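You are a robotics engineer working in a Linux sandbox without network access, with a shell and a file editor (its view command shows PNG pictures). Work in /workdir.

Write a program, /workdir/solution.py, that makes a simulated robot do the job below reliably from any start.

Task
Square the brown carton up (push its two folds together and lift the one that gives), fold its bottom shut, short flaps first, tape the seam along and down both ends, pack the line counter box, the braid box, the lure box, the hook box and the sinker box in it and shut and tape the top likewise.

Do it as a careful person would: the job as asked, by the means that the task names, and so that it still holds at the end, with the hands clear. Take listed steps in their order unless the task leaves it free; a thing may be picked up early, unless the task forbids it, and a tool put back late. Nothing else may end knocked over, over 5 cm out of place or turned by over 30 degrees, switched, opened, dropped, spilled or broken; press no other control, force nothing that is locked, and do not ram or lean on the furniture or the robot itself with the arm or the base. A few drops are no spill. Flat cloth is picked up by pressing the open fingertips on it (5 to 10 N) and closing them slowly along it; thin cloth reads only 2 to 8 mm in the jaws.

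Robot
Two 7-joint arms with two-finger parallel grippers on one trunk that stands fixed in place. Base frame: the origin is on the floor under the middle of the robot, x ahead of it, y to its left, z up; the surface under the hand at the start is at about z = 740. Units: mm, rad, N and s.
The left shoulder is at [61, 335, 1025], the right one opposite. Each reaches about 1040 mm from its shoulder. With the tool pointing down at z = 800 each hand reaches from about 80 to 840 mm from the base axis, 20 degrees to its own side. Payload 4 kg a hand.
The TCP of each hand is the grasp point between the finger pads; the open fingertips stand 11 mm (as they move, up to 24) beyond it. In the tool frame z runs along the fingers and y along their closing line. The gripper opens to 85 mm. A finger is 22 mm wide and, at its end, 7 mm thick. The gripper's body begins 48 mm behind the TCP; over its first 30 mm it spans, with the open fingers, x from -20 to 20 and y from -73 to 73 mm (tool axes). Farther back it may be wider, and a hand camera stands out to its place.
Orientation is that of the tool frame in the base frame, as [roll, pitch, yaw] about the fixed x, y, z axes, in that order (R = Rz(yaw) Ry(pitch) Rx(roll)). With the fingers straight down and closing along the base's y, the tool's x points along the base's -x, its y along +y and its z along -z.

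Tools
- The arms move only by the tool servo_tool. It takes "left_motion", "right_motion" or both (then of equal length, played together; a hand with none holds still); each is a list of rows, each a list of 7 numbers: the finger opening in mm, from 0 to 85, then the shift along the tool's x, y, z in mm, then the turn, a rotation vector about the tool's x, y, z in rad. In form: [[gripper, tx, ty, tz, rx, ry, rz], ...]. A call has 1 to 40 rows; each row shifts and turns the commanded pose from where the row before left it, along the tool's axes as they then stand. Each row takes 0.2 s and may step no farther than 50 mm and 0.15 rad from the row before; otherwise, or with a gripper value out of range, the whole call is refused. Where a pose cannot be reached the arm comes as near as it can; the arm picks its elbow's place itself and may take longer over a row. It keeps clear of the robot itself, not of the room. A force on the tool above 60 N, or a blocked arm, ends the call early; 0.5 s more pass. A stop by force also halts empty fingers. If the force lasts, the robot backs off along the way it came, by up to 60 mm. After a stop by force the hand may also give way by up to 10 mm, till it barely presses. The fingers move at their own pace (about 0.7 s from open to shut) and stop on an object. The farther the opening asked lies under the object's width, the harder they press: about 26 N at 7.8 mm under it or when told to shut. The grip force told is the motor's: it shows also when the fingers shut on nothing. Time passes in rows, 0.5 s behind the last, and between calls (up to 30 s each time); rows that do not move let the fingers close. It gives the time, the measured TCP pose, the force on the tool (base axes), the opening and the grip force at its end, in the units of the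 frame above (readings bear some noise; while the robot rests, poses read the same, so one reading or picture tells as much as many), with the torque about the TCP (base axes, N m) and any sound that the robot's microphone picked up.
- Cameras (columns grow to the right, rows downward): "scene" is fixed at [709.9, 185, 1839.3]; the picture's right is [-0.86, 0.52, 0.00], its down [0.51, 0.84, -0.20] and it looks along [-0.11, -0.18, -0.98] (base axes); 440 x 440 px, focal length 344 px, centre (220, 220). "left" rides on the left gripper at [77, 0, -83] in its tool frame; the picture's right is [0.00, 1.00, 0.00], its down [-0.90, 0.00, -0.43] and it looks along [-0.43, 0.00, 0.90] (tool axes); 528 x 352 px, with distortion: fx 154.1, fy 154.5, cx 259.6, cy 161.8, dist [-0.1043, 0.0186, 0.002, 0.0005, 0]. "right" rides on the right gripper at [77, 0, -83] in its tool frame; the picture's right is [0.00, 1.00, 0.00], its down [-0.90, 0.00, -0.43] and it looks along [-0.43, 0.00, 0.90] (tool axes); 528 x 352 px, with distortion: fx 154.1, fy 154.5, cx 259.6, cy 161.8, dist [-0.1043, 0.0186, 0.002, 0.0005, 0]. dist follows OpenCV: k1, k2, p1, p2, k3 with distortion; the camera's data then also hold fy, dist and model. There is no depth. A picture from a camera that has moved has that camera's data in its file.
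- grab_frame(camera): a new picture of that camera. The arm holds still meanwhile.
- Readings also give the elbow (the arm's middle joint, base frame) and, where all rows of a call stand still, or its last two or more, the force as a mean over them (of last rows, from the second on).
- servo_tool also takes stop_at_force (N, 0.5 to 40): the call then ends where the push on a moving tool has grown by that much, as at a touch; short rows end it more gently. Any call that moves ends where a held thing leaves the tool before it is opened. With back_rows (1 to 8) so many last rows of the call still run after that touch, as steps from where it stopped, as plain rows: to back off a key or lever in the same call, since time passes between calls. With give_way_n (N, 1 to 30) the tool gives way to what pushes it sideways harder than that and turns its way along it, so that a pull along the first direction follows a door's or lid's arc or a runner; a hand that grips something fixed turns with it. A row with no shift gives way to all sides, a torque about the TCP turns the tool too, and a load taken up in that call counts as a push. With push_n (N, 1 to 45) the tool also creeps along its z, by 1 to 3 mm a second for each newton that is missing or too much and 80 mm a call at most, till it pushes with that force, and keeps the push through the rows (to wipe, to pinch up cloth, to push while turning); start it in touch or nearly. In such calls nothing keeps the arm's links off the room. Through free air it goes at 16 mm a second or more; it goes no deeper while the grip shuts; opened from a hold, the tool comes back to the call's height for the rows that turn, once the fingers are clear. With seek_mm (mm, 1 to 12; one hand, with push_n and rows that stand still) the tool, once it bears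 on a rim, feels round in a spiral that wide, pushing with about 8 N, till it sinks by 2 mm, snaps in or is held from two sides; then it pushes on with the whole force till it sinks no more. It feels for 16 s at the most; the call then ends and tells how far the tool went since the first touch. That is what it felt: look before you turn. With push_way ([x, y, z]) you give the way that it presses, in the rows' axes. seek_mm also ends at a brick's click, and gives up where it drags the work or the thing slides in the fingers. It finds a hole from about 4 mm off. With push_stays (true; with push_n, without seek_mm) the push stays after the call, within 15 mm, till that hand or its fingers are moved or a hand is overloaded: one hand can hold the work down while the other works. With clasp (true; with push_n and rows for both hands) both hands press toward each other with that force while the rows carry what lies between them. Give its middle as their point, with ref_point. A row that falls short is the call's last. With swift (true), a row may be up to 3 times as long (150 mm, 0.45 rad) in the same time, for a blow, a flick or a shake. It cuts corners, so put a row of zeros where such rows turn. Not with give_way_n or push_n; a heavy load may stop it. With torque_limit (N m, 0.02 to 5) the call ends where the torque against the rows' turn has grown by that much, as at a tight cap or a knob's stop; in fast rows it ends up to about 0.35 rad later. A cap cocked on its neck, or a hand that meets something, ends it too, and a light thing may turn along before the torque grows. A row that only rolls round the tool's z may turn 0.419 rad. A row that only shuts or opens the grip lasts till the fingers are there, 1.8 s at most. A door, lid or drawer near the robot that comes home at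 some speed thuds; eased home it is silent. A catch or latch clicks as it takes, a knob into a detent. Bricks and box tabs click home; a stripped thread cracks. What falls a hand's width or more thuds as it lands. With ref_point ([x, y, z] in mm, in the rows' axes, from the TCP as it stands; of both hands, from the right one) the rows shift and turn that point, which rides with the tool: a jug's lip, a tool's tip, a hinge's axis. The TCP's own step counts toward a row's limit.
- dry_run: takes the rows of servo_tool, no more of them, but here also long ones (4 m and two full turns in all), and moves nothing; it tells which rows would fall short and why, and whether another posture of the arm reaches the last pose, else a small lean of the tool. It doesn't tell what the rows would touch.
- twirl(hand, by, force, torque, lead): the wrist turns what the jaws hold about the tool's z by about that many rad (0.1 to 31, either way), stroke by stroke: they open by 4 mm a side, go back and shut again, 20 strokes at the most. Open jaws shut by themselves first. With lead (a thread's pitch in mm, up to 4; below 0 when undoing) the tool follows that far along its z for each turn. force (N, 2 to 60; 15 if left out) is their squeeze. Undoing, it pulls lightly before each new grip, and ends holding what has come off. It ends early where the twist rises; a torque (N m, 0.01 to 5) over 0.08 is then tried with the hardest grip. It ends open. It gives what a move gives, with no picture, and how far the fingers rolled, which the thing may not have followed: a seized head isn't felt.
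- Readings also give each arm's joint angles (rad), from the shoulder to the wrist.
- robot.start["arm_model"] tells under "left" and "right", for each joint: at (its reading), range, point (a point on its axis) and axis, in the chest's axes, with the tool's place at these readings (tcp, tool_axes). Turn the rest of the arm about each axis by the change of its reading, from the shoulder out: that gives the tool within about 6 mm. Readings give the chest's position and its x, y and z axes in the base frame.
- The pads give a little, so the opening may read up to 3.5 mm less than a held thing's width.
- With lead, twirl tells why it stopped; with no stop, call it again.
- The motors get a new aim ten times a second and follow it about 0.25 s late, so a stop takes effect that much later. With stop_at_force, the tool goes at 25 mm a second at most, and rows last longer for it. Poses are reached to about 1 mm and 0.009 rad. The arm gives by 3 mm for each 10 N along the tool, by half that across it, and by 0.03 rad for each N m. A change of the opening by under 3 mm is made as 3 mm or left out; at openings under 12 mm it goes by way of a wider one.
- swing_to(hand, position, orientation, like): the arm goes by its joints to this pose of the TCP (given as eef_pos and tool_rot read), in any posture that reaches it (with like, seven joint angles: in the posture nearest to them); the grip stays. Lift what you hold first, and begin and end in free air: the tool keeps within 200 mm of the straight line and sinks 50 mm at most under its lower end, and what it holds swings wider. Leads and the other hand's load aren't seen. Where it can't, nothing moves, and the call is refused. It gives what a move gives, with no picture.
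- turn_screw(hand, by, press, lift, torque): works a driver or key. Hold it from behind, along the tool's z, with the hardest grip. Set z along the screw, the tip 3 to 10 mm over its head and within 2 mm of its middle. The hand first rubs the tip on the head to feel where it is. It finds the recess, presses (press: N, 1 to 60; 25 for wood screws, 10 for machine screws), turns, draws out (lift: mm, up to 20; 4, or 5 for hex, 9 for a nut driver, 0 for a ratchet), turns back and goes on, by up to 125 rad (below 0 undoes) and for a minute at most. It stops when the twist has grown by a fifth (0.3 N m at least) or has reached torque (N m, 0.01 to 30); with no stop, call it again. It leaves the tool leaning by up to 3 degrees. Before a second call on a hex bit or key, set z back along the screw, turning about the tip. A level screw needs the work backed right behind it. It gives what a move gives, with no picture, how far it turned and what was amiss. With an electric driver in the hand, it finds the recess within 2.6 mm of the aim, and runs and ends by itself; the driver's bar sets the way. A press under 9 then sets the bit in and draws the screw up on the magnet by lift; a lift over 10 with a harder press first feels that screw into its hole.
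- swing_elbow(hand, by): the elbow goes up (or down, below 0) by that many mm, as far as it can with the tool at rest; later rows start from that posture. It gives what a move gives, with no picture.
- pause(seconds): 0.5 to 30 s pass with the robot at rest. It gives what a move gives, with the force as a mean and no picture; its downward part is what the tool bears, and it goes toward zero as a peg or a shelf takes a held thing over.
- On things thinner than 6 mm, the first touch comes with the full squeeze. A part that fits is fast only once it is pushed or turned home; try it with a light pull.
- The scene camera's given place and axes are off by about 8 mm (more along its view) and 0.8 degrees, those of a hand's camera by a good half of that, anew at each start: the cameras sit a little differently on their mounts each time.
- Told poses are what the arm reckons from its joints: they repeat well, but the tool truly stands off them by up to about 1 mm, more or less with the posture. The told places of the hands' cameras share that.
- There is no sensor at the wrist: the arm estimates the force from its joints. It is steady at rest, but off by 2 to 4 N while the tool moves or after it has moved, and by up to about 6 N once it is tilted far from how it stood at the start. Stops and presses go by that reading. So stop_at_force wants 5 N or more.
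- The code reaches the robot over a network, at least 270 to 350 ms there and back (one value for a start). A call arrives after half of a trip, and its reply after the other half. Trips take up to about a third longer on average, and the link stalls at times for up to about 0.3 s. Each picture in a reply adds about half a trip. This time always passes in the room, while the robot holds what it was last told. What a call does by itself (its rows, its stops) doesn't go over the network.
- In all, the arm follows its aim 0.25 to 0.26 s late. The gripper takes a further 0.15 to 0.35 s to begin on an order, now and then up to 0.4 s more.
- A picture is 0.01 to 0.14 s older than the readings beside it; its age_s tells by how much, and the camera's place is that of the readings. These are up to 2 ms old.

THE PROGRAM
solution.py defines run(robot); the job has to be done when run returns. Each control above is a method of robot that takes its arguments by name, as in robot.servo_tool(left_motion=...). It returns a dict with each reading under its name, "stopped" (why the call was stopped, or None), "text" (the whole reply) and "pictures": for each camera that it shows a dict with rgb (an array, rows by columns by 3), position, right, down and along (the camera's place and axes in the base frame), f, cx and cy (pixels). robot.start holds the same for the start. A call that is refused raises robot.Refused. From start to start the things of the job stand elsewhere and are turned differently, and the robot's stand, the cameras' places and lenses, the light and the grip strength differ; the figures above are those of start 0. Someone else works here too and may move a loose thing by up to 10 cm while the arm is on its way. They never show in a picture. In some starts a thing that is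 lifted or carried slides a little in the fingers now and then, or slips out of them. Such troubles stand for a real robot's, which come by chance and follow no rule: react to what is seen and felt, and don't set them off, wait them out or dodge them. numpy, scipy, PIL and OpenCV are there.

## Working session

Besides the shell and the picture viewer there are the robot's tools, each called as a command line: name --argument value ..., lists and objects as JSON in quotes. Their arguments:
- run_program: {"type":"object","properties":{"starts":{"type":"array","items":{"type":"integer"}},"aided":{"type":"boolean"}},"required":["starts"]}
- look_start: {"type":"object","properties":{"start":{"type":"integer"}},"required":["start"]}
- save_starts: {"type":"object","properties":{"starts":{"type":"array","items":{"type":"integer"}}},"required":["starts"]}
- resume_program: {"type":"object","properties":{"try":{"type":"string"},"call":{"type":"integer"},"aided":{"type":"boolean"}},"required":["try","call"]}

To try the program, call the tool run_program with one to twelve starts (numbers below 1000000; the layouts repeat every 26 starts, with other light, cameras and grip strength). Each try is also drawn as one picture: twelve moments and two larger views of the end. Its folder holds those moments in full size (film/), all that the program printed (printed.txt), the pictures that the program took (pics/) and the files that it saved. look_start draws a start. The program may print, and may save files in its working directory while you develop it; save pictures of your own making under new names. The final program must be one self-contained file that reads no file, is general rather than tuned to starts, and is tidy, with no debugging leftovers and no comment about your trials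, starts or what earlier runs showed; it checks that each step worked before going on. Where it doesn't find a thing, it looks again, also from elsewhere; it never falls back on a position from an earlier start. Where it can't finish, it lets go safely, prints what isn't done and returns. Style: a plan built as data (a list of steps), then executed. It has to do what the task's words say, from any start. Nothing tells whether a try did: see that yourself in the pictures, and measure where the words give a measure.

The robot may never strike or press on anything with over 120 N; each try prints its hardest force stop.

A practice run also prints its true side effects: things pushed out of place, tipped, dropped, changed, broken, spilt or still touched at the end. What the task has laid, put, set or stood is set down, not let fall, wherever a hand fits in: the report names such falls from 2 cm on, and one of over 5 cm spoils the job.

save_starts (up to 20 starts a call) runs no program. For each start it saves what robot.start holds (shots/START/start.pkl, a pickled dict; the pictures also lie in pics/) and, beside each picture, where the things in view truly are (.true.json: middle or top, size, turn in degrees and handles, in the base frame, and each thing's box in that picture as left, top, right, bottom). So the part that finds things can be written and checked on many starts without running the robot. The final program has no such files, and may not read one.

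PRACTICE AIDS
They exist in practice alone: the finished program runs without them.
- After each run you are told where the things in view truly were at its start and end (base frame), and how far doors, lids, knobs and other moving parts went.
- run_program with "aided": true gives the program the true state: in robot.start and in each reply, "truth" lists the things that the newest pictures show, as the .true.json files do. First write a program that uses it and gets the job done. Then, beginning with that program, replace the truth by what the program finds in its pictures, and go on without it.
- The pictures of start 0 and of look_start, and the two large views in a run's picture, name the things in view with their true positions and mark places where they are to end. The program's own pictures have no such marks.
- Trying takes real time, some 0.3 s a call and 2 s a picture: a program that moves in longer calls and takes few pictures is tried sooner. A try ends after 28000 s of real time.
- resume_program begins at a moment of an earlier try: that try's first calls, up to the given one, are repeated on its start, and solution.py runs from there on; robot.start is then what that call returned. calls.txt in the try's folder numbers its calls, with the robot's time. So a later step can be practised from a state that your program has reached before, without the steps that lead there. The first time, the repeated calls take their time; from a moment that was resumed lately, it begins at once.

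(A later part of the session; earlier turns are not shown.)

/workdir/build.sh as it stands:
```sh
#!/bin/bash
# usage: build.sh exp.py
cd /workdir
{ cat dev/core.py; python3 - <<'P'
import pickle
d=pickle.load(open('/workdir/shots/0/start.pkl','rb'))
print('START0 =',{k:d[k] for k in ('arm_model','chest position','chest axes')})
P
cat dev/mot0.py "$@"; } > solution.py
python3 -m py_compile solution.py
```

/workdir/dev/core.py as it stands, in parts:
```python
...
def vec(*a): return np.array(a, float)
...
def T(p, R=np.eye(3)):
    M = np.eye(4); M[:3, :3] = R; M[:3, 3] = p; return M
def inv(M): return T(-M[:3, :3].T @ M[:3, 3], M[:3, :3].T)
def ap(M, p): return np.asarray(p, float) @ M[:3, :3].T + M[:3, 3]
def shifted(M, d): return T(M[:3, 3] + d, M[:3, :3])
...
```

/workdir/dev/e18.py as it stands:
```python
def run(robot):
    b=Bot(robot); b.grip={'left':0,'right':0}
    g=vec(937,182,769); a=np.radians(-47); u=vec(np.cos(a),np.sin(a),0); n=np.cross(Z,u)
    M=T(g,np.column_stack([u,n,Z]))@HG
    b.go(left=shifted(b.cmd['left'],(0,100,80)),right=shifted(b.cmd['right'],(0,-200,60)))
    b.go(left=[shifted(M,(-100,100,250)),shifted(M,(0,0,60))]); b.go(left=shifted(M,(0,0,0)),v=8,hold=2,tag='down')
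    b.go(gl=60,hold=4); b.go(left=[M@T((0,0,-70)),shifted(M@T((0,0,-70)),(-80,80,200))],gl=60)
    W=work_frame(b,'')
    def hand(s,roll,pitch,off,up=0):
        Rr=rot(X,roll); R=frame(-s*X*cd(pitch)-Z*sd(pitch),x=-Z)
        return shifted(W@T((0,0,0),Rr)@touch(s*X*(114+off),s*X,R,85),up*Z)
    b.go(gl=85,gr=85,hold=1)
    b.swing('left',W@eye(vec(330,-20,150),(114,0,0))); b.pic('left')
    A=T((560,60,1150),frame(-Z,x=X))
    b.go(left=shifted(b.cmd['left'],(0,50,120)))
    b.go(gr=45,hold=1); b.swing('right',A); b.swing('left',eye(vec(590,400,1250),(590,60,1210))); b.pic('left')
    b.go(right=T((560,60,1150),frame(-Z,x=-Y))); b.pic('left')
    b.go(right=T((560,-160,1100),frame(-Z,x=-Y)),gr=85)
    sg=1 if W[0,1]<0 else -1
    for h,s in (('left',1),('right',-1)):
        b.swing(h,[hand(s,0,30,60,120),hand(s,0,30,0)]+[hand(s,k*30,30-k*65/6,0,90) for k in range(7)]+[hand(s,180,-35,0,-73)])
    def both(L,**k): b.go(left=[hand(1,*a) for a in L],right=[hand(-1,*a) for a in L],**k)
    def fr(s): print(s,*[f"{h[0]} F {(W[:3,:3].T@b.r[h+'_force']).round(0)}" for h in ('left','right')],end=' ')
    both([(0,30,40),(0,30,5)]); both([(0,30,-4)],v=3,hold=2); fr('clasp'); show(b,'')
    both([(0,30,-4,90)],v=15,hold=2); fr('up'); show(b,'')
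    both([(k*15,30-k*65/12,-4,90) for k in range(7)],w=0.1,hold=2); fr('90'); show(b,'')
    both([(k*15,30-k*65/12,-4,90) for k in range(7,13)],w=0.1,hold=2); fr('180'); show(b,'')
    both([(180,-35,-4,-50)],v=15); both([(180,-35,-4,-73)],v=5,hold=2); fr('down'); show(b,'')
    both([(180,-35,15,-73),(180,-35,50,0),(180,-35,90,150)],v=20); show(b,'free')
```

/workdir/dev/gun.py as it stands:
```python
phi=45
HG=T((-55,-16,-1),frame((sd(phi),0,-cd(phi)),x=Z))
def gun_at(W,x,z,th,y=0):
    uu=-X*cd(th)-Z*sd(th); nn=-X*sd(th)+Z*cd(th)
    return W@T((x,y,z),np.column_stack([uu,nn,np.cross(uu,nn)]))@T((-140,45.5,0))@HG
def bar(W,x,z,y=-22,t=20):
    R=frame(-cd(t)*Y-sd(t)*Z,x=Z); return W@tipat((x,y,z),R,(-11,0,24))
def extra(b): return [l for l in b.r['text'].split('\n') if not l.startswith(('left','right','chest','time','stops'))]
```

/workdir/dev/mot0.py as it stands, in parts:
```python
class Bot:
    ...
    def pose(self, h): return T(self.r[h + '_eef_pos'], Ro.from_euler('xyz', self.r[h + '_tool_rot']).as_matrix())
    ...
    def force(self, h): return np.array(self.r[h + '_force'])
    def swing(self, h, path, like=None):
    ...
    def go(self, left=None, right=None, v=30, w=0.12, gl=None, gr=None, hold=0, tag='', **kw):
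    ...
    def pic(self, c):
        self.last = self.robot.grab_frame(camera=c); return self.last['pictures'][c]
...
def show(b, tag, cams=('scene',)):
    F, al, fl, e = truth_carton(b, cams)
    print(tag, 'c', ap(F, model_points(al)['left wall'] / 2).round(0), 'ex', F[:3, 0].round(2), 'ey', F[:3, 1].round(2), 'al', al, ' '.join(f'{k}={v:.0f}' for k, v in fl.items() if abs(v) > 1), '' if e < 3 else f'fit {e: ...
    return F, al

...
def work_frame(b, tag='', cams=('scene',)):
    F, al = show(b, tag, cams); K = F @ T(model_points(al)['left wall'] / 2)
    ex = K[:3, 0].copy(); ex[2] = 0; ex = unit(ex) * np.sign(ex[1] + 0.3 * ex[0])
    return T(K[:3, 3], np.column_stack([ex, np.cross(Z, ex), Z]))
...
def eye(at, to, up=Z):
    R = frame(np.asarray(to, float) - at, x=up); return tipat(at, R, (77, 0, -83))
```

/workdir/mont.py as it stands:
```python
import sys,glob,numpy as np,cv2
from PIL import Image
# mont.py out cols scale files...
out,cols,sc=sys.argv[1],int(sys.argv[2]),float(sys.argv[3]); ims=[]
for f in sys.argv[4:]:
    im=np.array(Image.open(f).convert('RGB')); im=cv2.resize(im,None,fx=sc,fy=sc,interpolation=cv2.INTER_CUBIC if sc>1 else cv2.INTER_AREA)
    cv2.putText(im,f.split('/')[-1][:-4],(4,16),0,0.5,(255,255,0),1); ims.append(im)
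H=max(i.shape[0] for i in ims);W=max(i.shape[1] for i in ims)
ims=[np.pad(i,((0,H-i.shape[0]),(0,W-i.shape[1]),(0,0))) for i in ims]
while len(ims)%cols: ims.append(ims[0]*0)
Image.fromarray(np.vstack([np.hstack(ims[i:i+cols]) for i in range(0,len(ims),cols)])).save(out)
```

```bash
cd /workdir && cat > dev/e19.py <<'E'
def run(robot):
    b=Bot(robot); b.grip={'left':0,'right':0}
    W=work_frame(b,'bar')
    def rep(s):
        print(s,ap(inv(W)@b.pose('left')@inv(HG),(140,-45.5,0)).round(0),'F',(W[:3,:3].T@b.force('left')).round(0),'R',(W[:3,:3].T@b.force('right')).round(0),extra(b) or '')
    def mv(x,z,th,v=6,**k): b.go(left=gun_at(W,x,z,th),v=v,hold=2,**k); rep((x,z,th))
    mv(105,60,35); mv(113,57,33); mv(116,52,31); mv(114,45,30); mv(112,30,30); mv(112,15,30); mv(112,0,30); mv(112,-10,30); b.pic('left')
    for th in (40,47,52,56): 
        mv(115,-10,th)
        if 'snap' in b.r['text']: break
    b.pic('left'); show(b,'')
    mv(140,-10,56); mv(190,20,56); b.pic('left')
    b.go(right=[bar(W,-60,75,0),bar(W,-60,130,130)]); show(b,'')
    b.go(left=gun_at(W,250,60,30)); b.pic('left')
E
./build.sh dev/gun.py dev/e19.py
```

```text
(no output)
```

resume_program --try "022_start4" --call 146 --aided true

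```text
start 4: the program ran to its end; ended at 605 s after 23 calls; force stops 0; side effects: pc gun is still touched; picture: runs/026_start4/film.png
truly, at the start (base frame, mm): line counter box middle [513.0, -251.0, 760.0], turned 64.0 degrees; brown carton inside top [619.0, 230.0, 818.0], turned -135.0 degrees; braid box middle [497.0, -80.0, 758.0], turned -42.0 degrees; lure box middle [428.0, -128.0, 754.0], turned 106.0 degrees; hook box middle [606.0, -115.0, 752.0], turned -115.0 degrees; sinker box middle [336.0, 93.0, 754.0], turned 129.0 degrees; brown carton left bottom flap middle [615.0, 283.0, 748.0], turned to 0.0 degrees (shut 90.0, open 0.0); brown carton front bottom flap middle [588.0, 261.0, 742.0], turned to 0.0 degrees (shut 90.0, open 0.0); brown carton back bottom flap middle [482.0, 155.0, 751.0], turned to 0.0 degrees (shut 90.0, open 0.0); brown carton left wall middle [675.0, 223.0, 748.0], turned to 2.0 degrees (shut 90.0, open 0.0); brown carton back wall middle [545.0, 92.0, 751.0], turned to 178.0 degrees (shut 90.0, open 0.0); brown carton left top flap middle [735.0, 163.0, 748.0], turned to 0.0 degrees (shut 90.0, open 0.0); brown carton front top flap middle [713.0, 135.0, 742.0], turned to 0.0 degrees (shut 90.0, open 0.0); brown carton back top flap middle [607.0, 29.0, 751.0], turned to 0.0 degrees (shut 90.0, open 0.0)
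truly, at the end (base frame, mm): brown carton middle [515.0, 120.0, 866.0], turned -84.0 degrees; line counter box middle [513.0, -251.0, 760.0], turned 64.0 degrees; brown carton inside top [591.0, 128.0, 911.0], turned -84.0 degrees; braid box middle [497.0, -80.0, 758.0], turned -42.0 degrees; lure box middle [428.0, -128.0, 754.0], turned 106.0 degrees; hook box middle [606.0, -115.0, 752.0], turned -115.0 degrees; sinker box middle [336.0, 93.0, 754.0], turned 129.0 degrees; red tape gun middle [541.0, 462.0, 1032.0], turned -101.0 degrees; brown carton front bottom flap middle [553.0, 124.0, 917.0], turned to 90.3 degrees (shut 90.0, open 0.0); brown carton right bottom flap middle [601.0, 52.0, 913.0], turned to 90.0 degrees (shut 90.0, open 0.0); brown carton right wall middle [604.0, 14.0, 866.0], turned to 87.4 degrees (shut 90.0, open 0.0); brown carton back bottom flap middle [630.0, 126.0, 917.0], turned to 90.3 degrees (shut 90.0, open 0.0); brown carton left bottom flap middle [582.0, 198.0, 913.0], turned to 90.0 degrees (shut 90.0, open 0.0); brown carton front top flap middle [515.0, 120.0, 778.0], turned to 0.5 degrees (shut 90.0, open 0.0); brown carton left wall middle [580.0, 236.0, 866.0], turned to 87.4 degrees (shut 90.0, open 0.0); brown carton back wall middle [668.0, 130.0, 866.0], turned to 92.6 degrees (shut 90.0, open 0.0)
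truly, parts that move: brown carton left bottom flap turns from 90 (shut) to 0 (open) degrees: 0 at the start, 0 to 90 on the way, 90 at the end; brown carton front bottom flap turns from 90 (shut) to 0 (open) degrees: 0 at the start, 0 to 90.3 on the way, 90.3 at the end; brown carton back bottom flap turns from 90 (shut) to 0 (open) degrees: 0 at the start, 0 to 90.3 on the way, 90.3 at the end; brown carton left wall turns from 90 (shut) to 0 (open) degrees: 2 at the start, 2 to 89.7 on the way, 87.4 at the end; brown carton back wall turns from 90 (shut) to 0 (open) degrees: 178 at the start, 90.3 to 178 on the way, 92.6 at the end; brown carton left top flap turns from 90 (shut) to 0 (open) degrees: 0 at the start, 0 to 0 on the way, -0 at the end; brown carton front top flap turns from 90 (shut) to 0 (open) degrees: 0 at the start, 0 to 0.5 on the way, 0.5 at the end; brown carton back top flap turns from 90 (shut) to 0 (open) degrees: 0 at the start, 0 to 3 on the way, 2.9 at the end
bar c [594. 125. 866.] ex [-0.11  0.99 -0.  ] ey [-0.  0.  1.] al 87.4 bb=90 fb=90 lb=90 rb=90 
(105, 60, 35) [101.   1.  66.] F [-1. -0. 11.] R [-4.  2. 16.] ['heard: rip']
(113, 57, 33) [110.  -1.  64.] F [-2. -1. 10.] R [-4.  2. 16.] 
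(116, 52, 31) [113.  -2.  61.] F [-3. -2. 12.] R [-4.  3. 16.] 
(114, 45, 30) [115.  -4.  57.] F [ 6. -0. 16.] R [-4.  3. 16.] 
(112, 30, 30) [109.  -3.  40.] F [-3. -3. 10.] R [-4.  3. 16.] 
(112, 15, 30) [109.  -2.  26.] F [-2. -2. 12.] R [-5.  3. 16.] 
(112, 0, 30) [109.  -2.  10.] F [ 1. -3. 14.] R [-4.  3. 16.] 
(112, -10, 30) [109.  -1.   0.] F [-3. -3. 11.] R [-4.  3. 16.] 
(115, -10, 40) [111.   0.  -2.] F [ 1. -2. 11.] R [-4.  3. 16.] 
(115, -10, 47) [111.   1.  -4.] F [-0. -3. 10.] R [-4.  3. 16.] 
(115, -10, 52) [111.  -0.  -3.] F [ 2. -3. 12.] R [-4.  3. 16.] 
(115, -10, 56) [111.  -0.  -2.] F [ 6. -4. 16.] R [-5.  4. 16.] 
 c [592. 125. 866.] ex [-0.11  0.99 -0.  ] ey [-0.  0.  1.] al 87.4 bb=90 bt=2 fb=90 lb=90 rb=90 
(140, -10, 56) [131.   3.  -5.] F [-5. -1. 10.] R [-4.  4. 16.] 
(190, 20, 56) [192.   2.  17.] F [ 0. -1. -1.] R [-5.  2. 15.] ['heard: snap']
 c [592. 125. 866.] ex [-0.11  0.99 -0.  ] ey [-0.  0.  1.] al 87.4 bb=90 fb=90 lb=90 rb=90
```

```bash
cd /workdir && ls runs/026_start4/pics runs/026_start4/film && python3 mont.py v/a.png 2 1.4 runs/026_start4/pics/*left.png
```

```text
runs/026_start4/film:
00_521s.png
01_551s.png
02_551s.png
03_568s.png
04_568s.png
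05_569s.png
06_569s.png
07_594s.png
08_594s.png
09_603s.png
10_603s.png
11_605s.png

runs/026_start4/pics:
192_scene.json
192_scene.png
193_scene.json
193_scene.png
202_left.json
202_left.png
207_left.json
207_left.png
208_scene.json
208_scene.png
211_left.json
211_left.png
213_scene.json
213_scene.png
215_left.json
215_left.png
```

View /workdir/v/a.png

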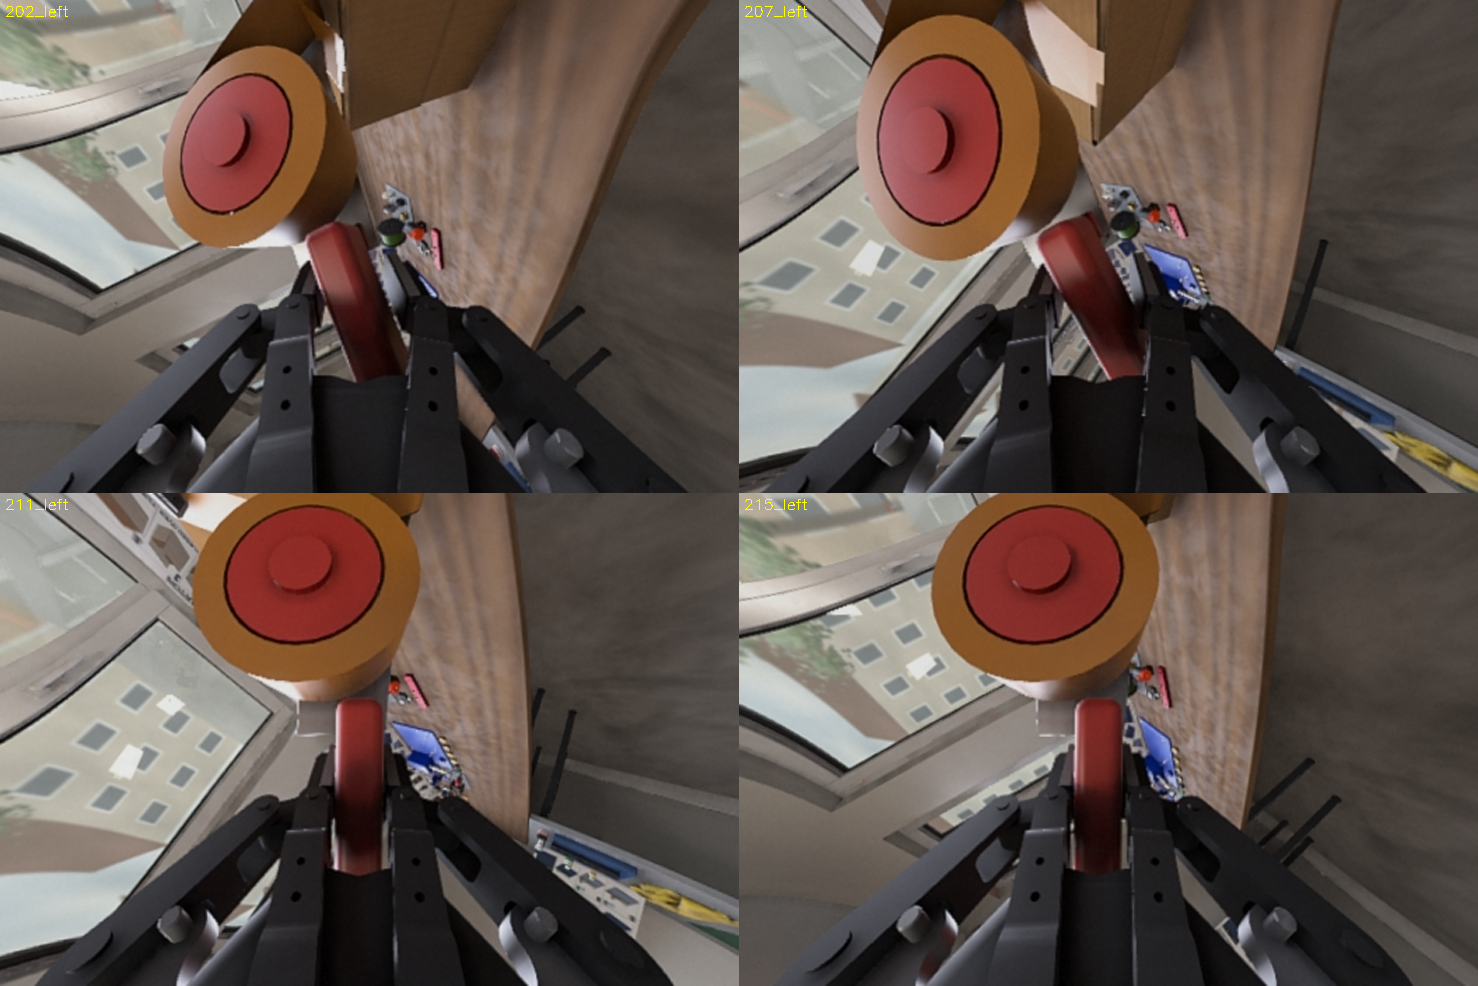

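```bash
cd /workdir && cat > dev/e19.py <<'E'
def run(robot):
    b=Bot(robot); b.grip={'left':0,'right':0}
    W=work_frame(b,'bar')
    def rep(s):
        print(s,ap(inv(W)@b.pose('left')@inv(HG),(140,-45.5,0)).round(0),'F',(W[:3,:3].T@b.force('left')).round(0),b.r['left_grip_width'],extra(b) or '')
    def mv(x,z,th,v=6,**k): b.go(left=gun_at(W,x,z,th),v=v,hold=2,**k); rep((x,z,th))
    mv(110,60,35); mv(119,59,33); mv(123,54,31); mv(121,45,30); mv(113,42,30); mv(113,30,30); mv(113,15,30); mv(113,0,30); mv(113,-10,30); b.pic('left')
    for th in (40,47,52,56): 
        mv(115,-10,th)
        if 'snap' in b.r['text']: break
    b.pic('left')
    mv(140,-10,56); mv(190,20,56)
    b.go(right=[bar(W,-60,75,0),bar(W,-60,130,130)]); show(b,'')
    b.go(left=gun_at(W,250,100,30)); b.pic('left')
    b.go(left=gun_at(W,250,30,70,y=-90)); b.pic('left')
E
./build.sh dev/gun.py dev/e19.py
```

```text
(no output)
```

resume_program --try "022_start4" --call 146 --aided true

```text
start 4: the program ran to its end; ended at 609 s after 24 calls; force stops 0; side effects: pc gun is still touched; picture: runs/027_start4/film.png
truly, at the start (base frame, mm): line counter box middle [513.0, -251.0, 760.0], turned 64.0 degrees; brown carton inside top [619.0, 230.0, 818.0], turned -135.0 degrees; braid box middle [497.0, -80.0, 758.0], turned -42.0 degrees; lure box middle [428.0, -128.0, 754.0], turned 106.0 degrees; hook box middle [606.0, -115.0, 752.0], turned -115.0 degrees; sinker box middle [336.0, 93.0, 754.0], turned 129.0 degrees; brown carton left bottom flap middle [615.0, 283.0, 748.0], turned to 0.0 degrees (shut 90.0, open 0.0); brown carton front bottom flap middle [588.0, 261.0, 742.0], turned to 0.0 degrees (shut 90.0, open 0.0); brown carton back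 bottom flap middle [482.0, 155.0, 751.0], turned to 0.0 degrees (shut 90.0, open 0.0); brown carton left wall middle [675.0, 223.0, 748.0], turned to 2.0 degrees (shut 90.0, open 0.0); brown carton back wall middle [545.0, 92.0, 751.0], turned to 178.0 degrees (shut 90.0, open 0.0); brown carton left top flap middle [735.0, 163.0, 748.0], turned to 0.0 degrees (shut 90.0, open 0.0); brown carton front top flap middle [713.0, 135.0, 742.0], turned to 0.0 degrees (shut 90.0, open 0.0); brown carton back top flap middle [607.0, 29.0, 751.0], turned to 0.0 degrees (shut 90.0, open 0.0)
truly, at the end (base frame, mm): brown carton middle [515.0, 118.0, 866.0], turned -84.0 degrees; line counter box middle [513.0, -251.0, 760.0], turned 64.0 degrees; brown carton inside top [592.0, 125.0, 911.0], turned -84.0 degrees; braid box middle [497.0, -80.0, 758.0], turned -42.0 degrees; lure box middle [428.0, -128.0, 754.0], turned 106.0 degrees; hook box middle [606.0, -115.0, 752.0], turned -115.0 degrees; sinker box middle [336.0, 93.0, 754.0], turned 129.0 degrees; red tape gun middle [652.0, 387.0, 1041.0], turned -93.0 degrees; brown carton front bottom flap middle [553.0, 122.0, 917.0], turned to 90.3 degrees (shut 90.0, open 0.0); brown carton right bottom flap middle [601.0, 49.0, 913.0], turned to 90.0 degrees (shut 90.0, open 0.0); brown carton right wall middle [604.0, 11.0, 866.0], turned to 87.4 degrees (shut 90.0, open 0.0); brown carton back bottom flap middle [631.0, 123.0, 917.0], turned to 90.2 degrees (shut 90.0, open 0.0); brown carton left bottom flap middle [583.0, 195.0, 913.0], turned to 90.0 degrees (shut 90.0, open 0.0); brown carton front top flap middle [516.0, 118.0, 778.0], turned to 0.3 degrees (shut 90.0, open 0.0); brown carton left wall middle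 [581.0, 233.0, 866.0], turned to 87.4 degrees (shut 90.0, open 0.0); brown carton back wall middle [669.0, 127.0, 866.0], turned to 92.6 degrees (shut 90.0, open 0.0)
truly, parts that move: brown carton left bottom flap turns from 90 (shut) to 0 (open) degrees: 0 at the start, 0 to 90 on the way, 90 at the end; brown carton front bottom flap turns from 90 (shut) to 0 (open) degrees: 0 at the start, 0 to 90.3 on the way, 90.3 at the end; brown carton back bottom flap turns from 90 (shut) to 0 (open) degrees: 0 at the start, 0 to 90.3 on the way, 90.2 at the end; brown carton left wall turns from 90 (shut) to 0 (open) degrees: 2 at the start, 2 to 87.4 on the way, 87.4 at the end; brown carton back wall turns from 90 (shut) to 0 (open) degrees: 178 at the start, 92.6 to 178 on the way, 92.6 at the end; brown carton left top flap turns from 90 (shut) to 0 (open) degrees: 0 at the start, 0 to 0 on the way, -0 at the end; brown carton front top flap turns from 90 (shut) to 0 (open) degrees: 0 at the start, 0 to 0.3 on the way, 0.3 at the end; brown carton back top flap turns from 90 (shut) to 0 (open) degrees: 0 at the start, 0 to 3.4 on the way, 3 at the end
bar c [594. 125. 866.] ex [-0.11  0.99 -0.  ] ey [-0.  0.  1.] al 87.4 bb=90 bt=3 fb=90 lb=90 rb=90 
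(110, 60, 35) [108.   0.  65.] F [-1. -1. 10.] 22.4 ['heard: rip']
(119, 59, 33) [125.   3.  51.] F [ 2. -1. -2.] 22.1 
(123, 54, 31) [125.   3.  48.] F [-2. -1. -1.] 22.1 
(121, 45, 30) [125.   2.  39.] F [ 1. -0. -0.] 22.1 ['heard: rip']
(113, 42, 30) [123.   1.  34.] F [ 5. -1. -1.] 22.1 ['heard: rip']
(113, 30, 30) [123.   1.  21.] F [ 4.  0. -0.] 22.4 
(113, 15, 30) [123.   2.   6.] F [ 6. -2.  1.] 22.4 ['heard: rip']
(113, 0, 30) [123.   1.  -8.] F [ 3. -1. -0.] 22.4 
(113, -10, 30) [123.   1. -18.] F [ 4. -1. -1.] 22.4 
(115, -10, 40) [122.   3. -17.] F [ 1. -3. -2.] 22.4 
(115, -10, 47) [124.   2. -15.] F [ 8. -2.  1.] 22.4 
(115, -10, 52) [128.   1. -14.] F [12. -2.  5.] 22.4 
(115, -10, 56) [132.  -1. -13.] F [14. -1. 11.] 22.4 
(140, -10, 56) [142.   3. -13.] F [-1. -1. -1.] 22.4 
(190, 20, 56) [192.   3.  17.] F [ 0. -1. -1.] 22.4 
 c [592. 122. 866.] ex [-0.1   0.99 -0.  ] ey [0. 0. 1.] al 87.4 bb=90 fb=90 lb=90 rb=90
```

```bash
cd /workdir && python3 mont.py v/a.png 2 1.4 runs/027_start4/pics/*left.png
```

```text
(no output)
```

View /workdir/v/a.png

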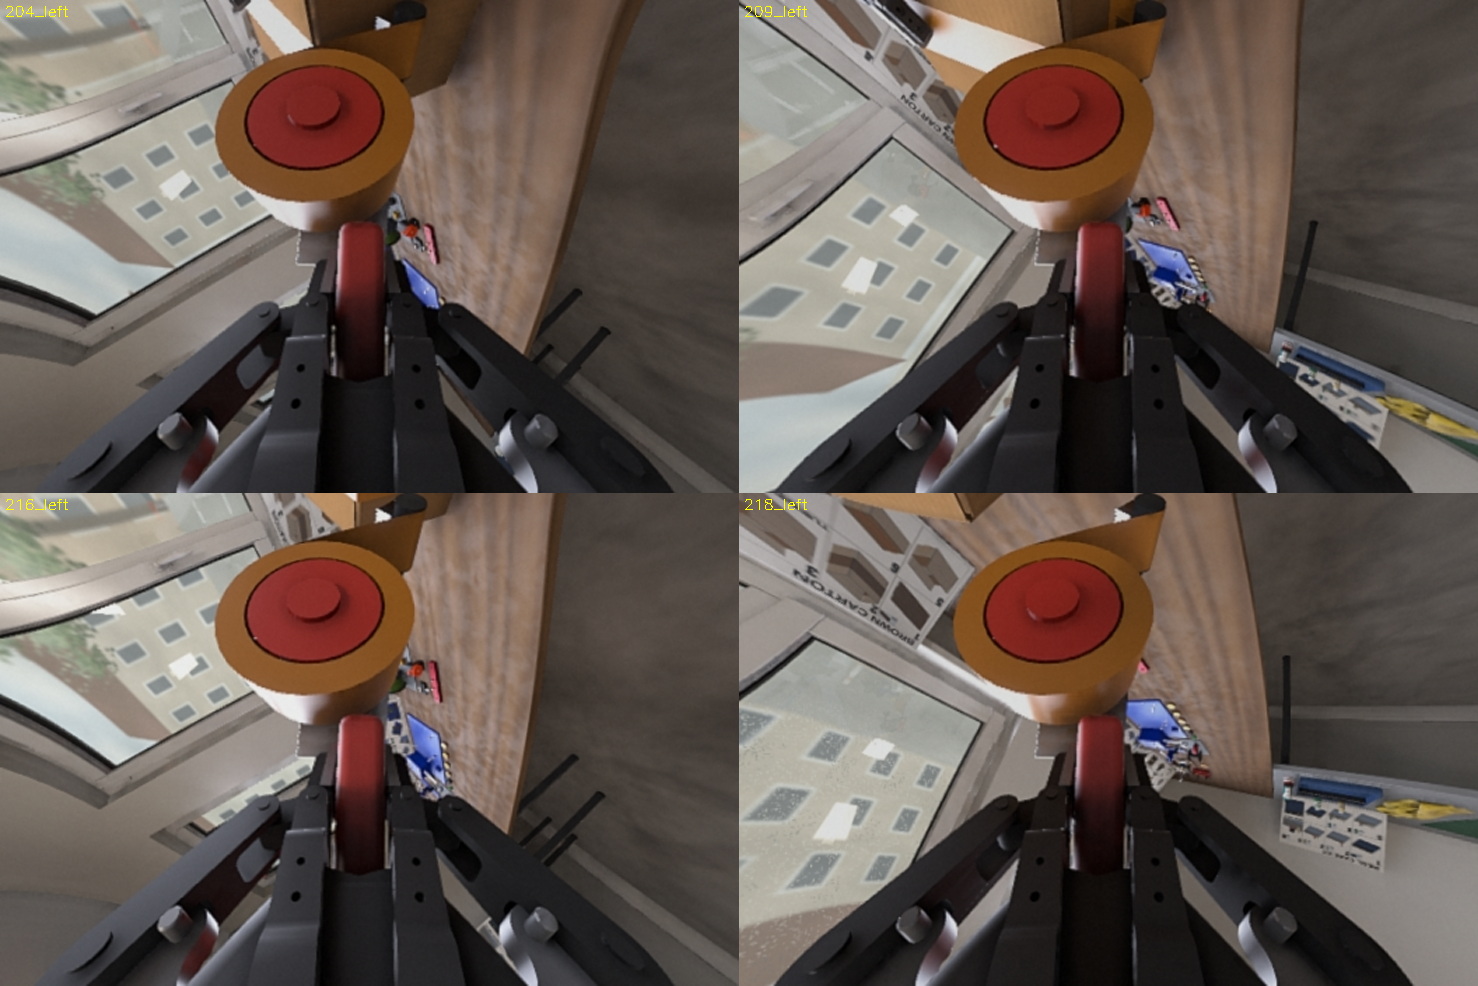

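View /workdir/runs/027_start4/film.png

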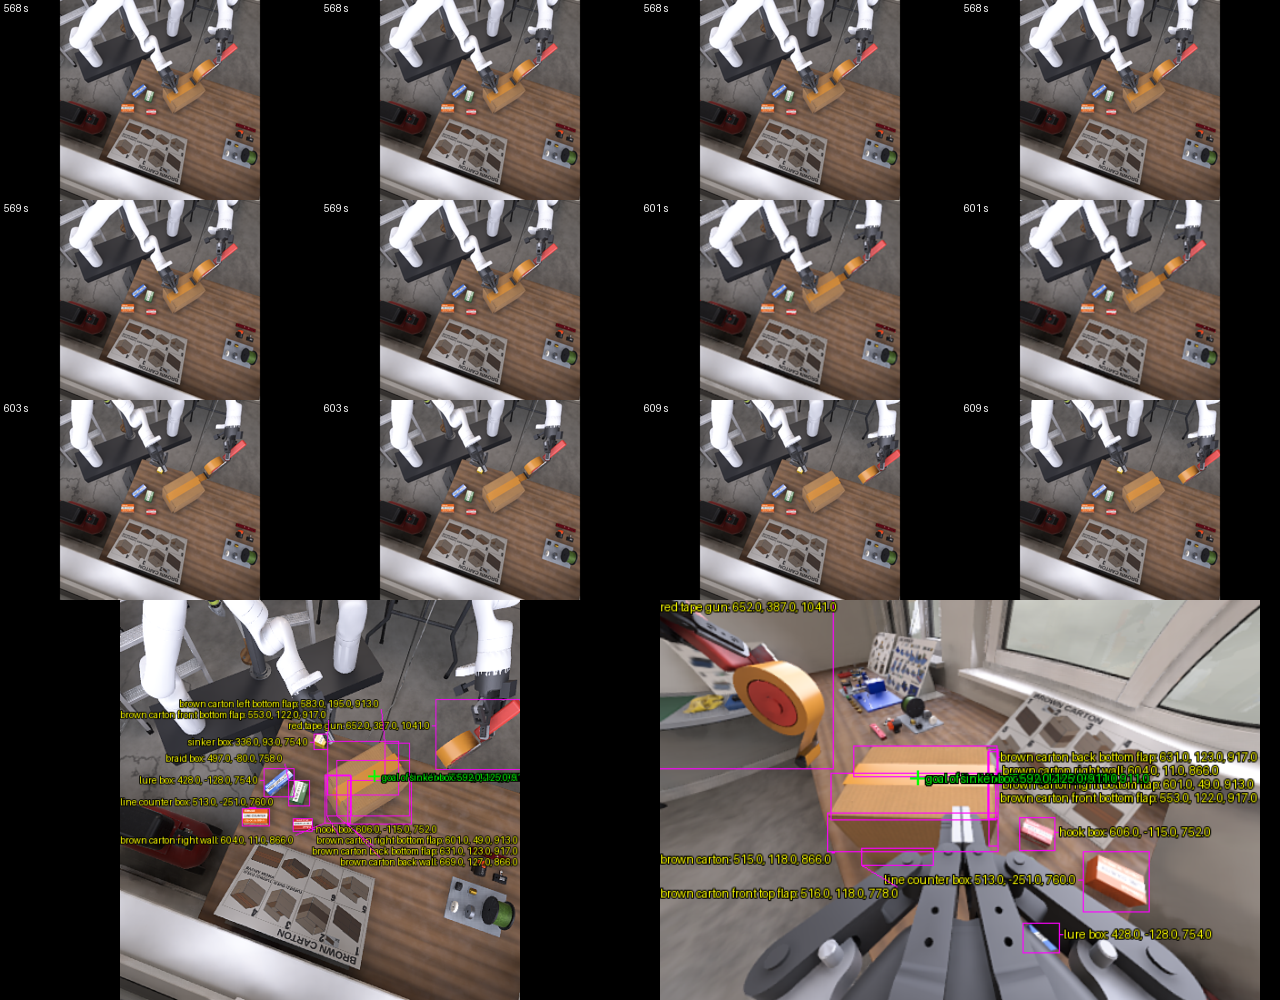

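```bash
cd /workdir && tail -n 26 runs/027_start4/calls.txt; ls runs/027_start4/film runs/027_start4/pics
```

```text
145 567.8 s servo_tool
146 568.1 s grab_frame
147 568.6 s grab_frame
148 571.9 s servo_tool
149 573.7 s servo_tool
150 575.5 s servo_tool
151 577.2 s servo_tool
152 578.9 s servo_tool
153 580.5 s servo_tool
154 582.4 s servo_tool
155 584.2 s servo_tool
156 585.9 s servo_tool
157 586.2 s grab_frame
158 588.8 s servo_tool
159 591.1 s servo_tool
160 593.0 s servo_tool
161 594.8 s servo_tool
162 595.2 s grab_frame
163 597.6 s servo_tool
164 600.9 s servo_tool
165 602.9 s servo_tool
166 603.2 s grab_frame
167 605.2 s servo_tool
168 605.6 s grab_frame
169 608.2 s servo_tool
170 608.6 s grab_frame
runs/027_start4/film:
00_568s.png
01_568s.png
02_568s.png
03_568s.png
04_569s.png
05_569s.png
06_601s.png
07_601s.png
08_603s.png
09_603s.png
10_609s.png
11_609s.png

runs/027_start4/pics:
193_scene.json
193_scene.png
194_scene.json
194_scene.png
204_left.json
204_left.png
209_left.json
209_left.png
214_scene.json
214_scene.png
216_left.json
216_left.png
218_left.json
218_left.png
```

```bash
cd /workdir && cat > dev/spy.py <<'E'
class Spy:
    def __init__(self, r): self._r=r; self.start=r.start; self.Refused=r.Refused
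    def __getattr__(self, n):
        f=getattr(self._r,n)
        def g(**k):
            r=f(**k)
            for l in r.get('text','').split('\n'):
                if 'heard' in l: print('<%s %s>'%(n[:5],l[6:]),end=' ')
            return r
        return g
E
cat > dev/e19.py <<'E'
def run(robot):
    b=Bot(Spy(robot)); b.grip={'left':0,'right':0}
    W=work_frame(b,'bar')
    def rep(s):
        print(s,ap(inv(W)@b.pose('left')@inv(HG),(140,-45.5,0)).round(0),'F',(W[:3,:3].T@b.force('left')).round(0))
    def mv(x,z,th,v=6,**k): b.go(left=gun_at(W,x,z,th),v=v,hold=2,**k); rep((x,z,th))
    mv(110,60,35); mv(119,59,33); mv(123,54,31); mv(121,45,30); mv(113,42,30); mv(113,30,30); mv(113,15,30); mv(113,0,30)
    for th in (40,47,52,56,60): 
        mv(115,0,th)
        if 'snap' in b.r['text']: break
    mv(140,0,56); mv(190,20,56)
    b.go(left=gun_at(W,190,20,56,y=110)); b.pic('left'); b.pic('right')
    b.go(left=gun_at(W,170,-20,20,y=130)); b.pic('left')
    b.go(right=[bar(W,-60,75,0),bar(W,-60,130,130)]); show(b,'')
E
./build.sh dev/spy.py dev/gun.py dev/e19.py
```

```text
(no output)
```

resume_program --try "022_start4" --call 146 --aided true

```text
start 4: the program ran to its end; ended at 602 s after 20 calls; force stops 0; side effects: pc gun is still touched; picture: runs/028_start4/film.png
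truly, at the start (base frame, mm): line counter box middle [513.0, -251.0, 760.0], turned 64.0 degrees; brown carton inside top [619.0, 230.0, 818.0], turned -135.0 degrees; braid box middle [497.0, -80.0, 758.0], turned -42.0 degrees; lure box middle [428.0, -128.0, 754.0], turned 106.0 degrees; hook box middle [606.0, -115.0, 752.0], turned -115.0 degrees; sinker box middle [336.0, 93.0, 754.0], turned 129.0 degrees; brown carton left bottom flap middle [615.0, 283.0, 748.0], turned to 0.0 degrees (shut 90.0, open 0.0); brown carton front bottom flap middle [588.0, 261.0, 742.0], turned to 0.0 degrees (shut 90.0, open 0.0); brown carton back bottom flap middle [482.0, 155.0, 751.0], turned to 0.0 degrees (shut 90.0, open 0.0); brown carton left wall middle [675.0, 223.0, 748.0], turned to 2.0 degrees (shut 90.0, open 0.0); brown carton back wall middle [545.0, 92.0, 751.0], turned to 178.0 degrees (shut 90.0, open 0.0); brown carton left top flap middle [735.0, 163.0, 748.0], turned to 0.0 degrees (shut 90.0, open 0.0); brown carton front top flap middle [713.0, 135.0, 742.0], turned to 0.0 degrees (shut 90.0, open 0.0); brown carton back top flap middle [607.0, 29.0, 751.0], turned to 0.0 degrees (shut 90.0, open 0.0)
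truly, at the end (base frame, mm): brown carton middle [515.0, 119.0, 866.0], turned -84.0 degrees; line counter box middle [513.0, -251.0, 760.0], turned 64.0 degrees; brown carton inside top [591.0, 128.0, 911.0], turned -84.0 degrees; braid box middle [497.0, -80.0, 758.0], turned -42.0 degrees; lure box middle [428.0, -128.0, 754.0], turned 106.0 degrees; hook box middle [606.0, -115.0, 752.0], turned -115.0 degrees; sinker box middle [336.0, 93.0, 754.0], turned 129.0 degrees; red tape gun middle [429.0, 397.0, 937.0], turned -87.0 degrees; brown carton front bottom flap middle [553.0, 123.0, 917.0], turned to 90.3 degrees (shut 90.0, open 0.0); brown carton right bottom flap middle [601.0, 51.0, 913.0], turned to 90.0 degrees (shut 90.0, open 0.0); brown carton right wall middle [604.0, 13.0, 866.0], turned to 87.4 degrees (shut 90.0, open 0.0); brown carton back bottom flap middle [630.0, 125.0, 917.0], turned to 90.3 degrees (shut 90.0, open 0.0); brown carton left bottom flap middle [582.0, 197.0, 913.0], turned to 90.0 degrees (shut 90.0, open 0.0); brown carton front top flap middle [515.0, 119.0, 778.0], turned to 0.5 degrees (shut 90.0, open 0.0); brown carton back wall middle [668.0, 130.0, 866.0], turned to 92.6 degrees (shut 90.0, open 0.0); brown carton right top flap middle [604.0, 13.0, 782.0], turned to -0.0 degrees (shut 90.0, open 0.0)
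truly, parts that move: brown carton left bottom flap turns from 90 (shut) to 0 (open) degrees: 0 at the start, 0 to 90 on the way, 90 at the end; brown carton front bottom flap turns from 90 (shut) to 0 (open) degrees: 0 at the start, 0 to 90.3 on the way, 90.3 at the end; brown carton back bottom flap turns from 90 (shut) to 0 (open) degrees: 0 at the start, 0 to 90.3 on the way, 90.3 at the end; brown carton left wall turns from 90 (shut) to 0 (open) degrees: 2 at the start, 2 to 87.4 on the way, 87.4 at the end; brown carton back wall turns from 90 (shut) to 0 (open) degrees: 178 at the start, 92.6 to 178 on the way, 92.6 at the end; brown carton left top flap turns from 90 (shut) to 0 (open) degrees: 0 at the start, 0 to 0 on the way, 0 at the end; brown carton front top flap turns from 90 (shut) to 0 (open) degrees: 0 at the start, -1.1 to 0.5 on the way, 0.5 at the end; brown carton back top flap turns from 90 (shut) to 0 (open) degrees: 0 at the start, 0 to 3.4 on the way, 3.4 at the end
bar c [594. 125. 866.] ex [-0.11  0.99 -0.  ] ey [-0.  0.  1.] al 87.4 bb=90 bt=3 fb=90 lb=90 rb=90 
<servo  rip> (110, 60, 35) [108.   0.  65.] F [-1. -1. 10.]
(119, 59, 33) [125.   3.  51.] F [ 2. -1. -2.]
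(123, 54, 31) [125.   3.  48.] F [-2. -1. -1.]
(121, 45, 30) [125.   3.  39.] F [ 2. -0.  0.]
<servo  rip> (113, 42, 30) [123.   2.  34.] F [ 5. -1. -1.]
(113, 30, 30) [123.   1.  22.] F [ 4.  0. -0.]
<servo  rip> (113, 15, 30) [123.   1.   6.] F [ 7. -2.  1.]
(113, 0, 30) [123.   1.  -8.] F [ 3. -2.  0.]
(115, 0, 40) [122.   3.  -7.] F [ 4. -1. -1.]
<servo  snap> (115, 0, 47) [122.   3.  -7.] F [ 2. -3. -3.]
(140, 0, 56) [143.   4.  -4.] F [ 1. -2. -2.]
(190, 20, 56) [192.   3.  17.] F [ 0. -0. -3.]
 c [592. 124. 866.] ex [-0.11  0.99  0.  ] ey [0. 0. 1.] al 87.4 bb=90 fb=90 lb=90 rb=90
```

```bash
cd /workdir && python3 mont.py v/a.png 2 1.4 runs/028_start4/pics/*left.png runs/028_start4/pics/*right.png
```

```text
(no output)
```

View /workdir/v/a.png

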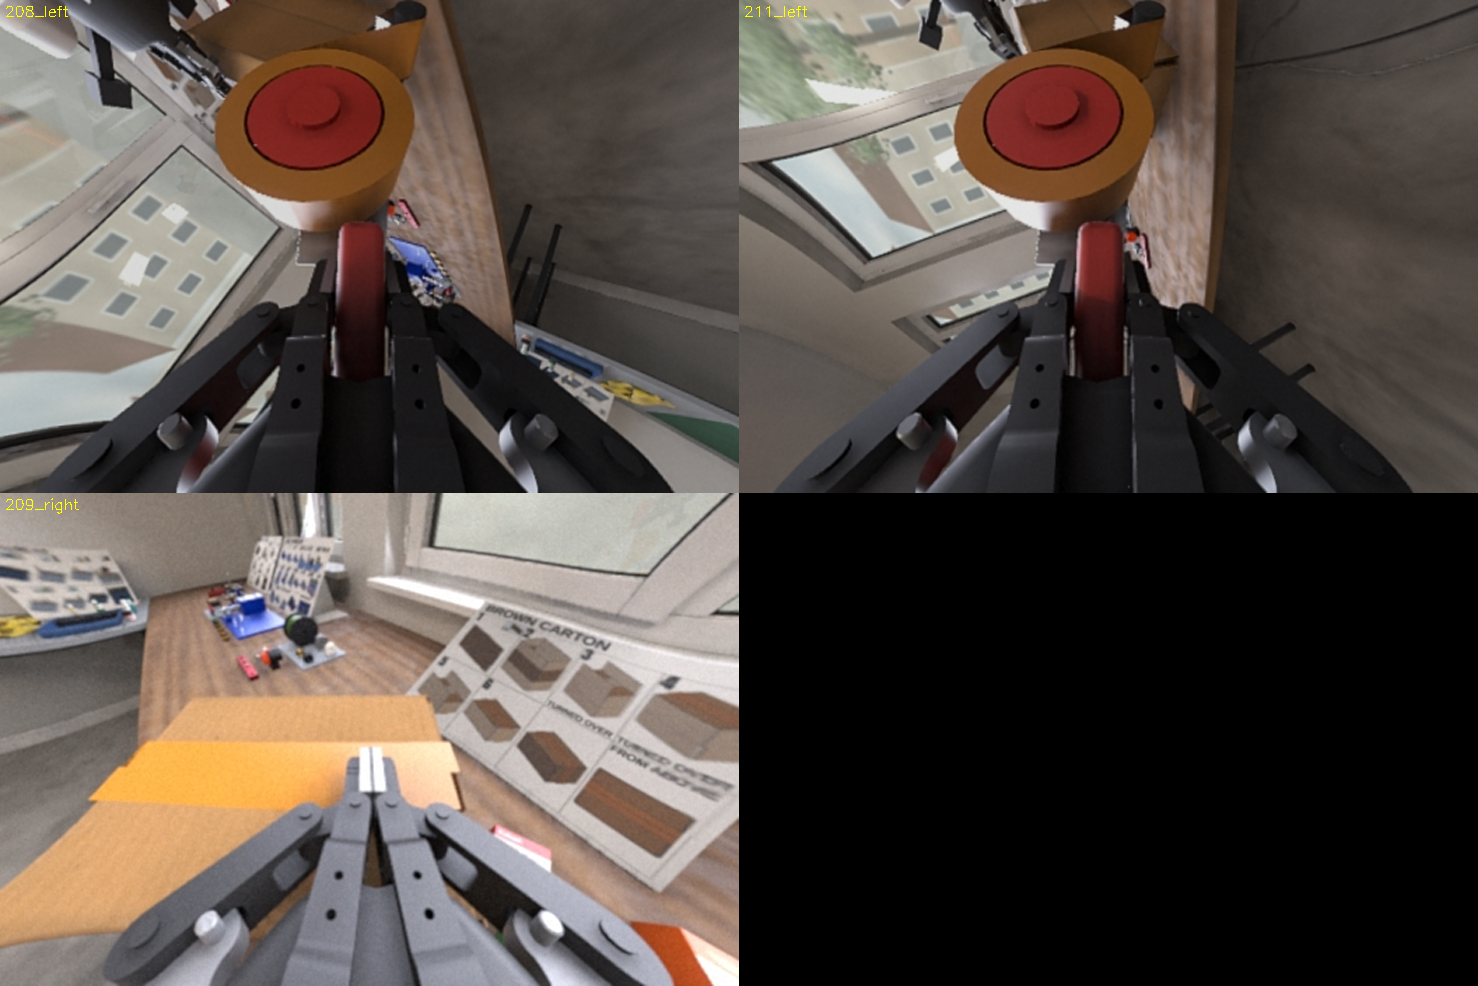

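```bash
cd /workdir && tail -n 2 runs/028_start4/calls.txt && python3 - <<'E'
s=open('dev/e18.py').read()
a=s.index("    A=T((560,60,1150)"); b=s.index("    sg=1 if")
s=s[:a]+"    b.swing('right',W@eye(vec(-330,20,150),(-114,0,0))); b.pic('right')\n    b.go(left=shifted(b.cmd['left'],(0,50,120)),right=shifted(b.cmd['right'],(0,0,120)))\n"+s[b:]
s=s.replace("; show(b,'')","").replace("Bot(robot)","Bot(Spy(robot))")
open('dev/e18.py','w').write(s)
E
./build.sh dev/spy.py dev/gun.py dev/e18.py
```

```text
165 601.0 s servo_tool
166 601.3 s grab_frame
```

resume_program --try "028_start4" --call 166 --aided true

```text
start 4: the program ran to its end; ended at 690 s after 23 calls; force stops 0; side effects: none; picture: runs/029_start4/film.png
truly, at the start (base frame, mm): line counter box middle [513.0, -251.0, 760.0], turned 64.0 degrees; brown carton inside top [619.0, 230.0, 818.0], turned -135.0 degrees; braid box middle [497.0, -80.0, 758.0], turned -42.0 degrees; lure box middle [428.0, -128.0, 754.0], turned 106.0 degrees; hook box middle [606.0, -115.0, 752.0], turned -115.0 degrees; sinker box middle [336.0, 93.0, 754.0], turned 129.0 degrees; brown carton left bottom flap middle [615.0, 283.0, 748.0], turned to 0.0 degrees (shut 90.0, open 0.0); brown carton front bottom flap middle [588.0, 261.0, 742.0], turned to 0.0 degrees (shut 90.0, open 0.0); brown carton back bottom flap middle [482.0, 155.0, 751.0], turned to 0.0 degrees (shut 90.0, open 0.0); brown carton left wall middle [675.0, 223.0, 748.0], turned to 2.0 degrees (shut 90.0, open 0.0); brown carton back wall middle [545.0, 92.0, 751.0], turned to 178.0 degrees (shut 90.0, open 0.0); brown carton left top flap middle [735.0, 163.0, 748.0], turned to 0.0 degrees (shut 90.0, open 0.0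); brown carton front top flap middle [713.0, 135.0, 742.0], turned to 0.0 degrees (shut 90.0, open 0.0); brown carton back top flap middle [607.0, 29.0, 751.0], turned to 0.0 degrees (shut 90.0, open 0.0)
truly, at the end (base frame, mm): brown carton middle [669.0, 135.0, 792.0], turned -85.0 degrees; line counter box middle [513.0, -251.0, 760.0], turned 64.0 degrees; brown carton inside top [592.0, 128.0, 748.0], turned -85.0 degrees; braid box middle [497.0, -80.0, 758.0], turned -42.0 degrees; lure box middle [428.0, -128.0, 754.0], turned 106.0 degrees; hook box middle [606.0, -115.0, 752.0], turned -115.0 degrees; sinker box middle [336.0, 93.0, 754.0], turned 129.0 degrees; brown carton left top flap middle [583.0, 237.0, 877.0], turned to -0.0 degrees (shut 90.0, open 0.0); brown carton right top flap middle [602.0, 14.0, 877.0], turned to -0.0 degrees (shut 90.0, open 0.0); brown carton right wall middle [602.0, 14.0, 792.0], turned to 87.5 degrees (shut 90.0, open 0.0); brown carton left wall middle [583.0, 237.0, 792.0], turned to 87.5 degrees (shut 90.0, open 0.0); brown carton front top flap middle [668.0, 135.0, 881.0], turned to 0.5 degrees (shut 90.0, open 0.0); brown carton back top flap middle [517.0, 116.0, 881.0], turned to 1.3 degrees (shut 90.0, open 0.0); brown carton left bottom flap middle [588.0, 199.0, 746.0], turned to 90.0 degrees (shut 90.0, open 0.0); brown carton right bottom flap middle [597.0, 52.0, 746.0], turned to 90.0 degrees (shut 90.0, open 0.0); brown carton back wall middle [516.0, 116.0, 792.0], turned to 92.5 degrees (shut 90.0, open 0.0)
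truly, parts that move: brown carton left bottom flap turns from 90 (shut) to 0 (open) degrees: 0 at the start, 0 to 90 on the way, 90 at the end; brown carton front bottom flap turns from 90 (shut) to 0 (open) degrees: 0 at the start, 0 to 90.3 on the way, 90.3 at the end; brown carton back bottom flap turns from 90 (shut) to 0 (open) degrees: 0 at the start, 0 to 90.3 on the way, 90.2 at the end; brown carton left wall turns from 90 (shut) to 0 (open) degrees: 2 at the start, 2 to 87.5 on the way, 87.5 at the end; brown carton back wall turns from 90 (shut) to 0 (open) degrees: 178 at the start, 92.5 to 178 on the way, 92.5 at the end; brown carton left top flap turns from 90 (shut) to 0 (open) degrees: 0 at the start, 0 to 0 on the way, -0 at the end; brown carton front top flap turns from 90 (shut) to 0 (open) degrees: 0 at the start, 0 to 0.5 on the way, 0.5 at the end; brown carton back top flap turns from 90 (shut) to 0 (open) degrees: 0 at the start, 0 to 3.4 on the way, 1.3 at the end
down t 614.5   l: p [888. 212. 768.] e [0.3 0.7 0.5] F [ 0.  -1.1 -1.2] g 22.1 
 c [592. 125. 866.] ex [-0.11  0.99  0.  ] ey [-0. -0.  1.] al 87.4 bb=90 bt=2 fb=90 lb=90 rb=90 
clasp l F [5. 2. 2.] r F [-10.  -3.   1.] up l F [5. 3. 1.] r F [-10.  -2.  -2.] 90 l F [4. 0. 5.] r F [-8. -2. -3.] 180 l F [ 4. -2.  2.] r F [-9.  4.  0.] down l F [ 2. -2.  5.] r F [-6.  0.  4.] free c [592. 125. 792.] ex [-0.08  1.    0.  ] ey [ 0.  0. -1.] al 87.5 bt=1 lb=90 rb=90
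```

```bash
cd /workdir && python3 mont.py v/a.png 2 1.4 runs/029_start4/pics/*left.png runs/029_start4/pics/*right.png; tail -n 1 runs/029_start4/calls.txt
```

```text
189 690.1 s grab_frame
```

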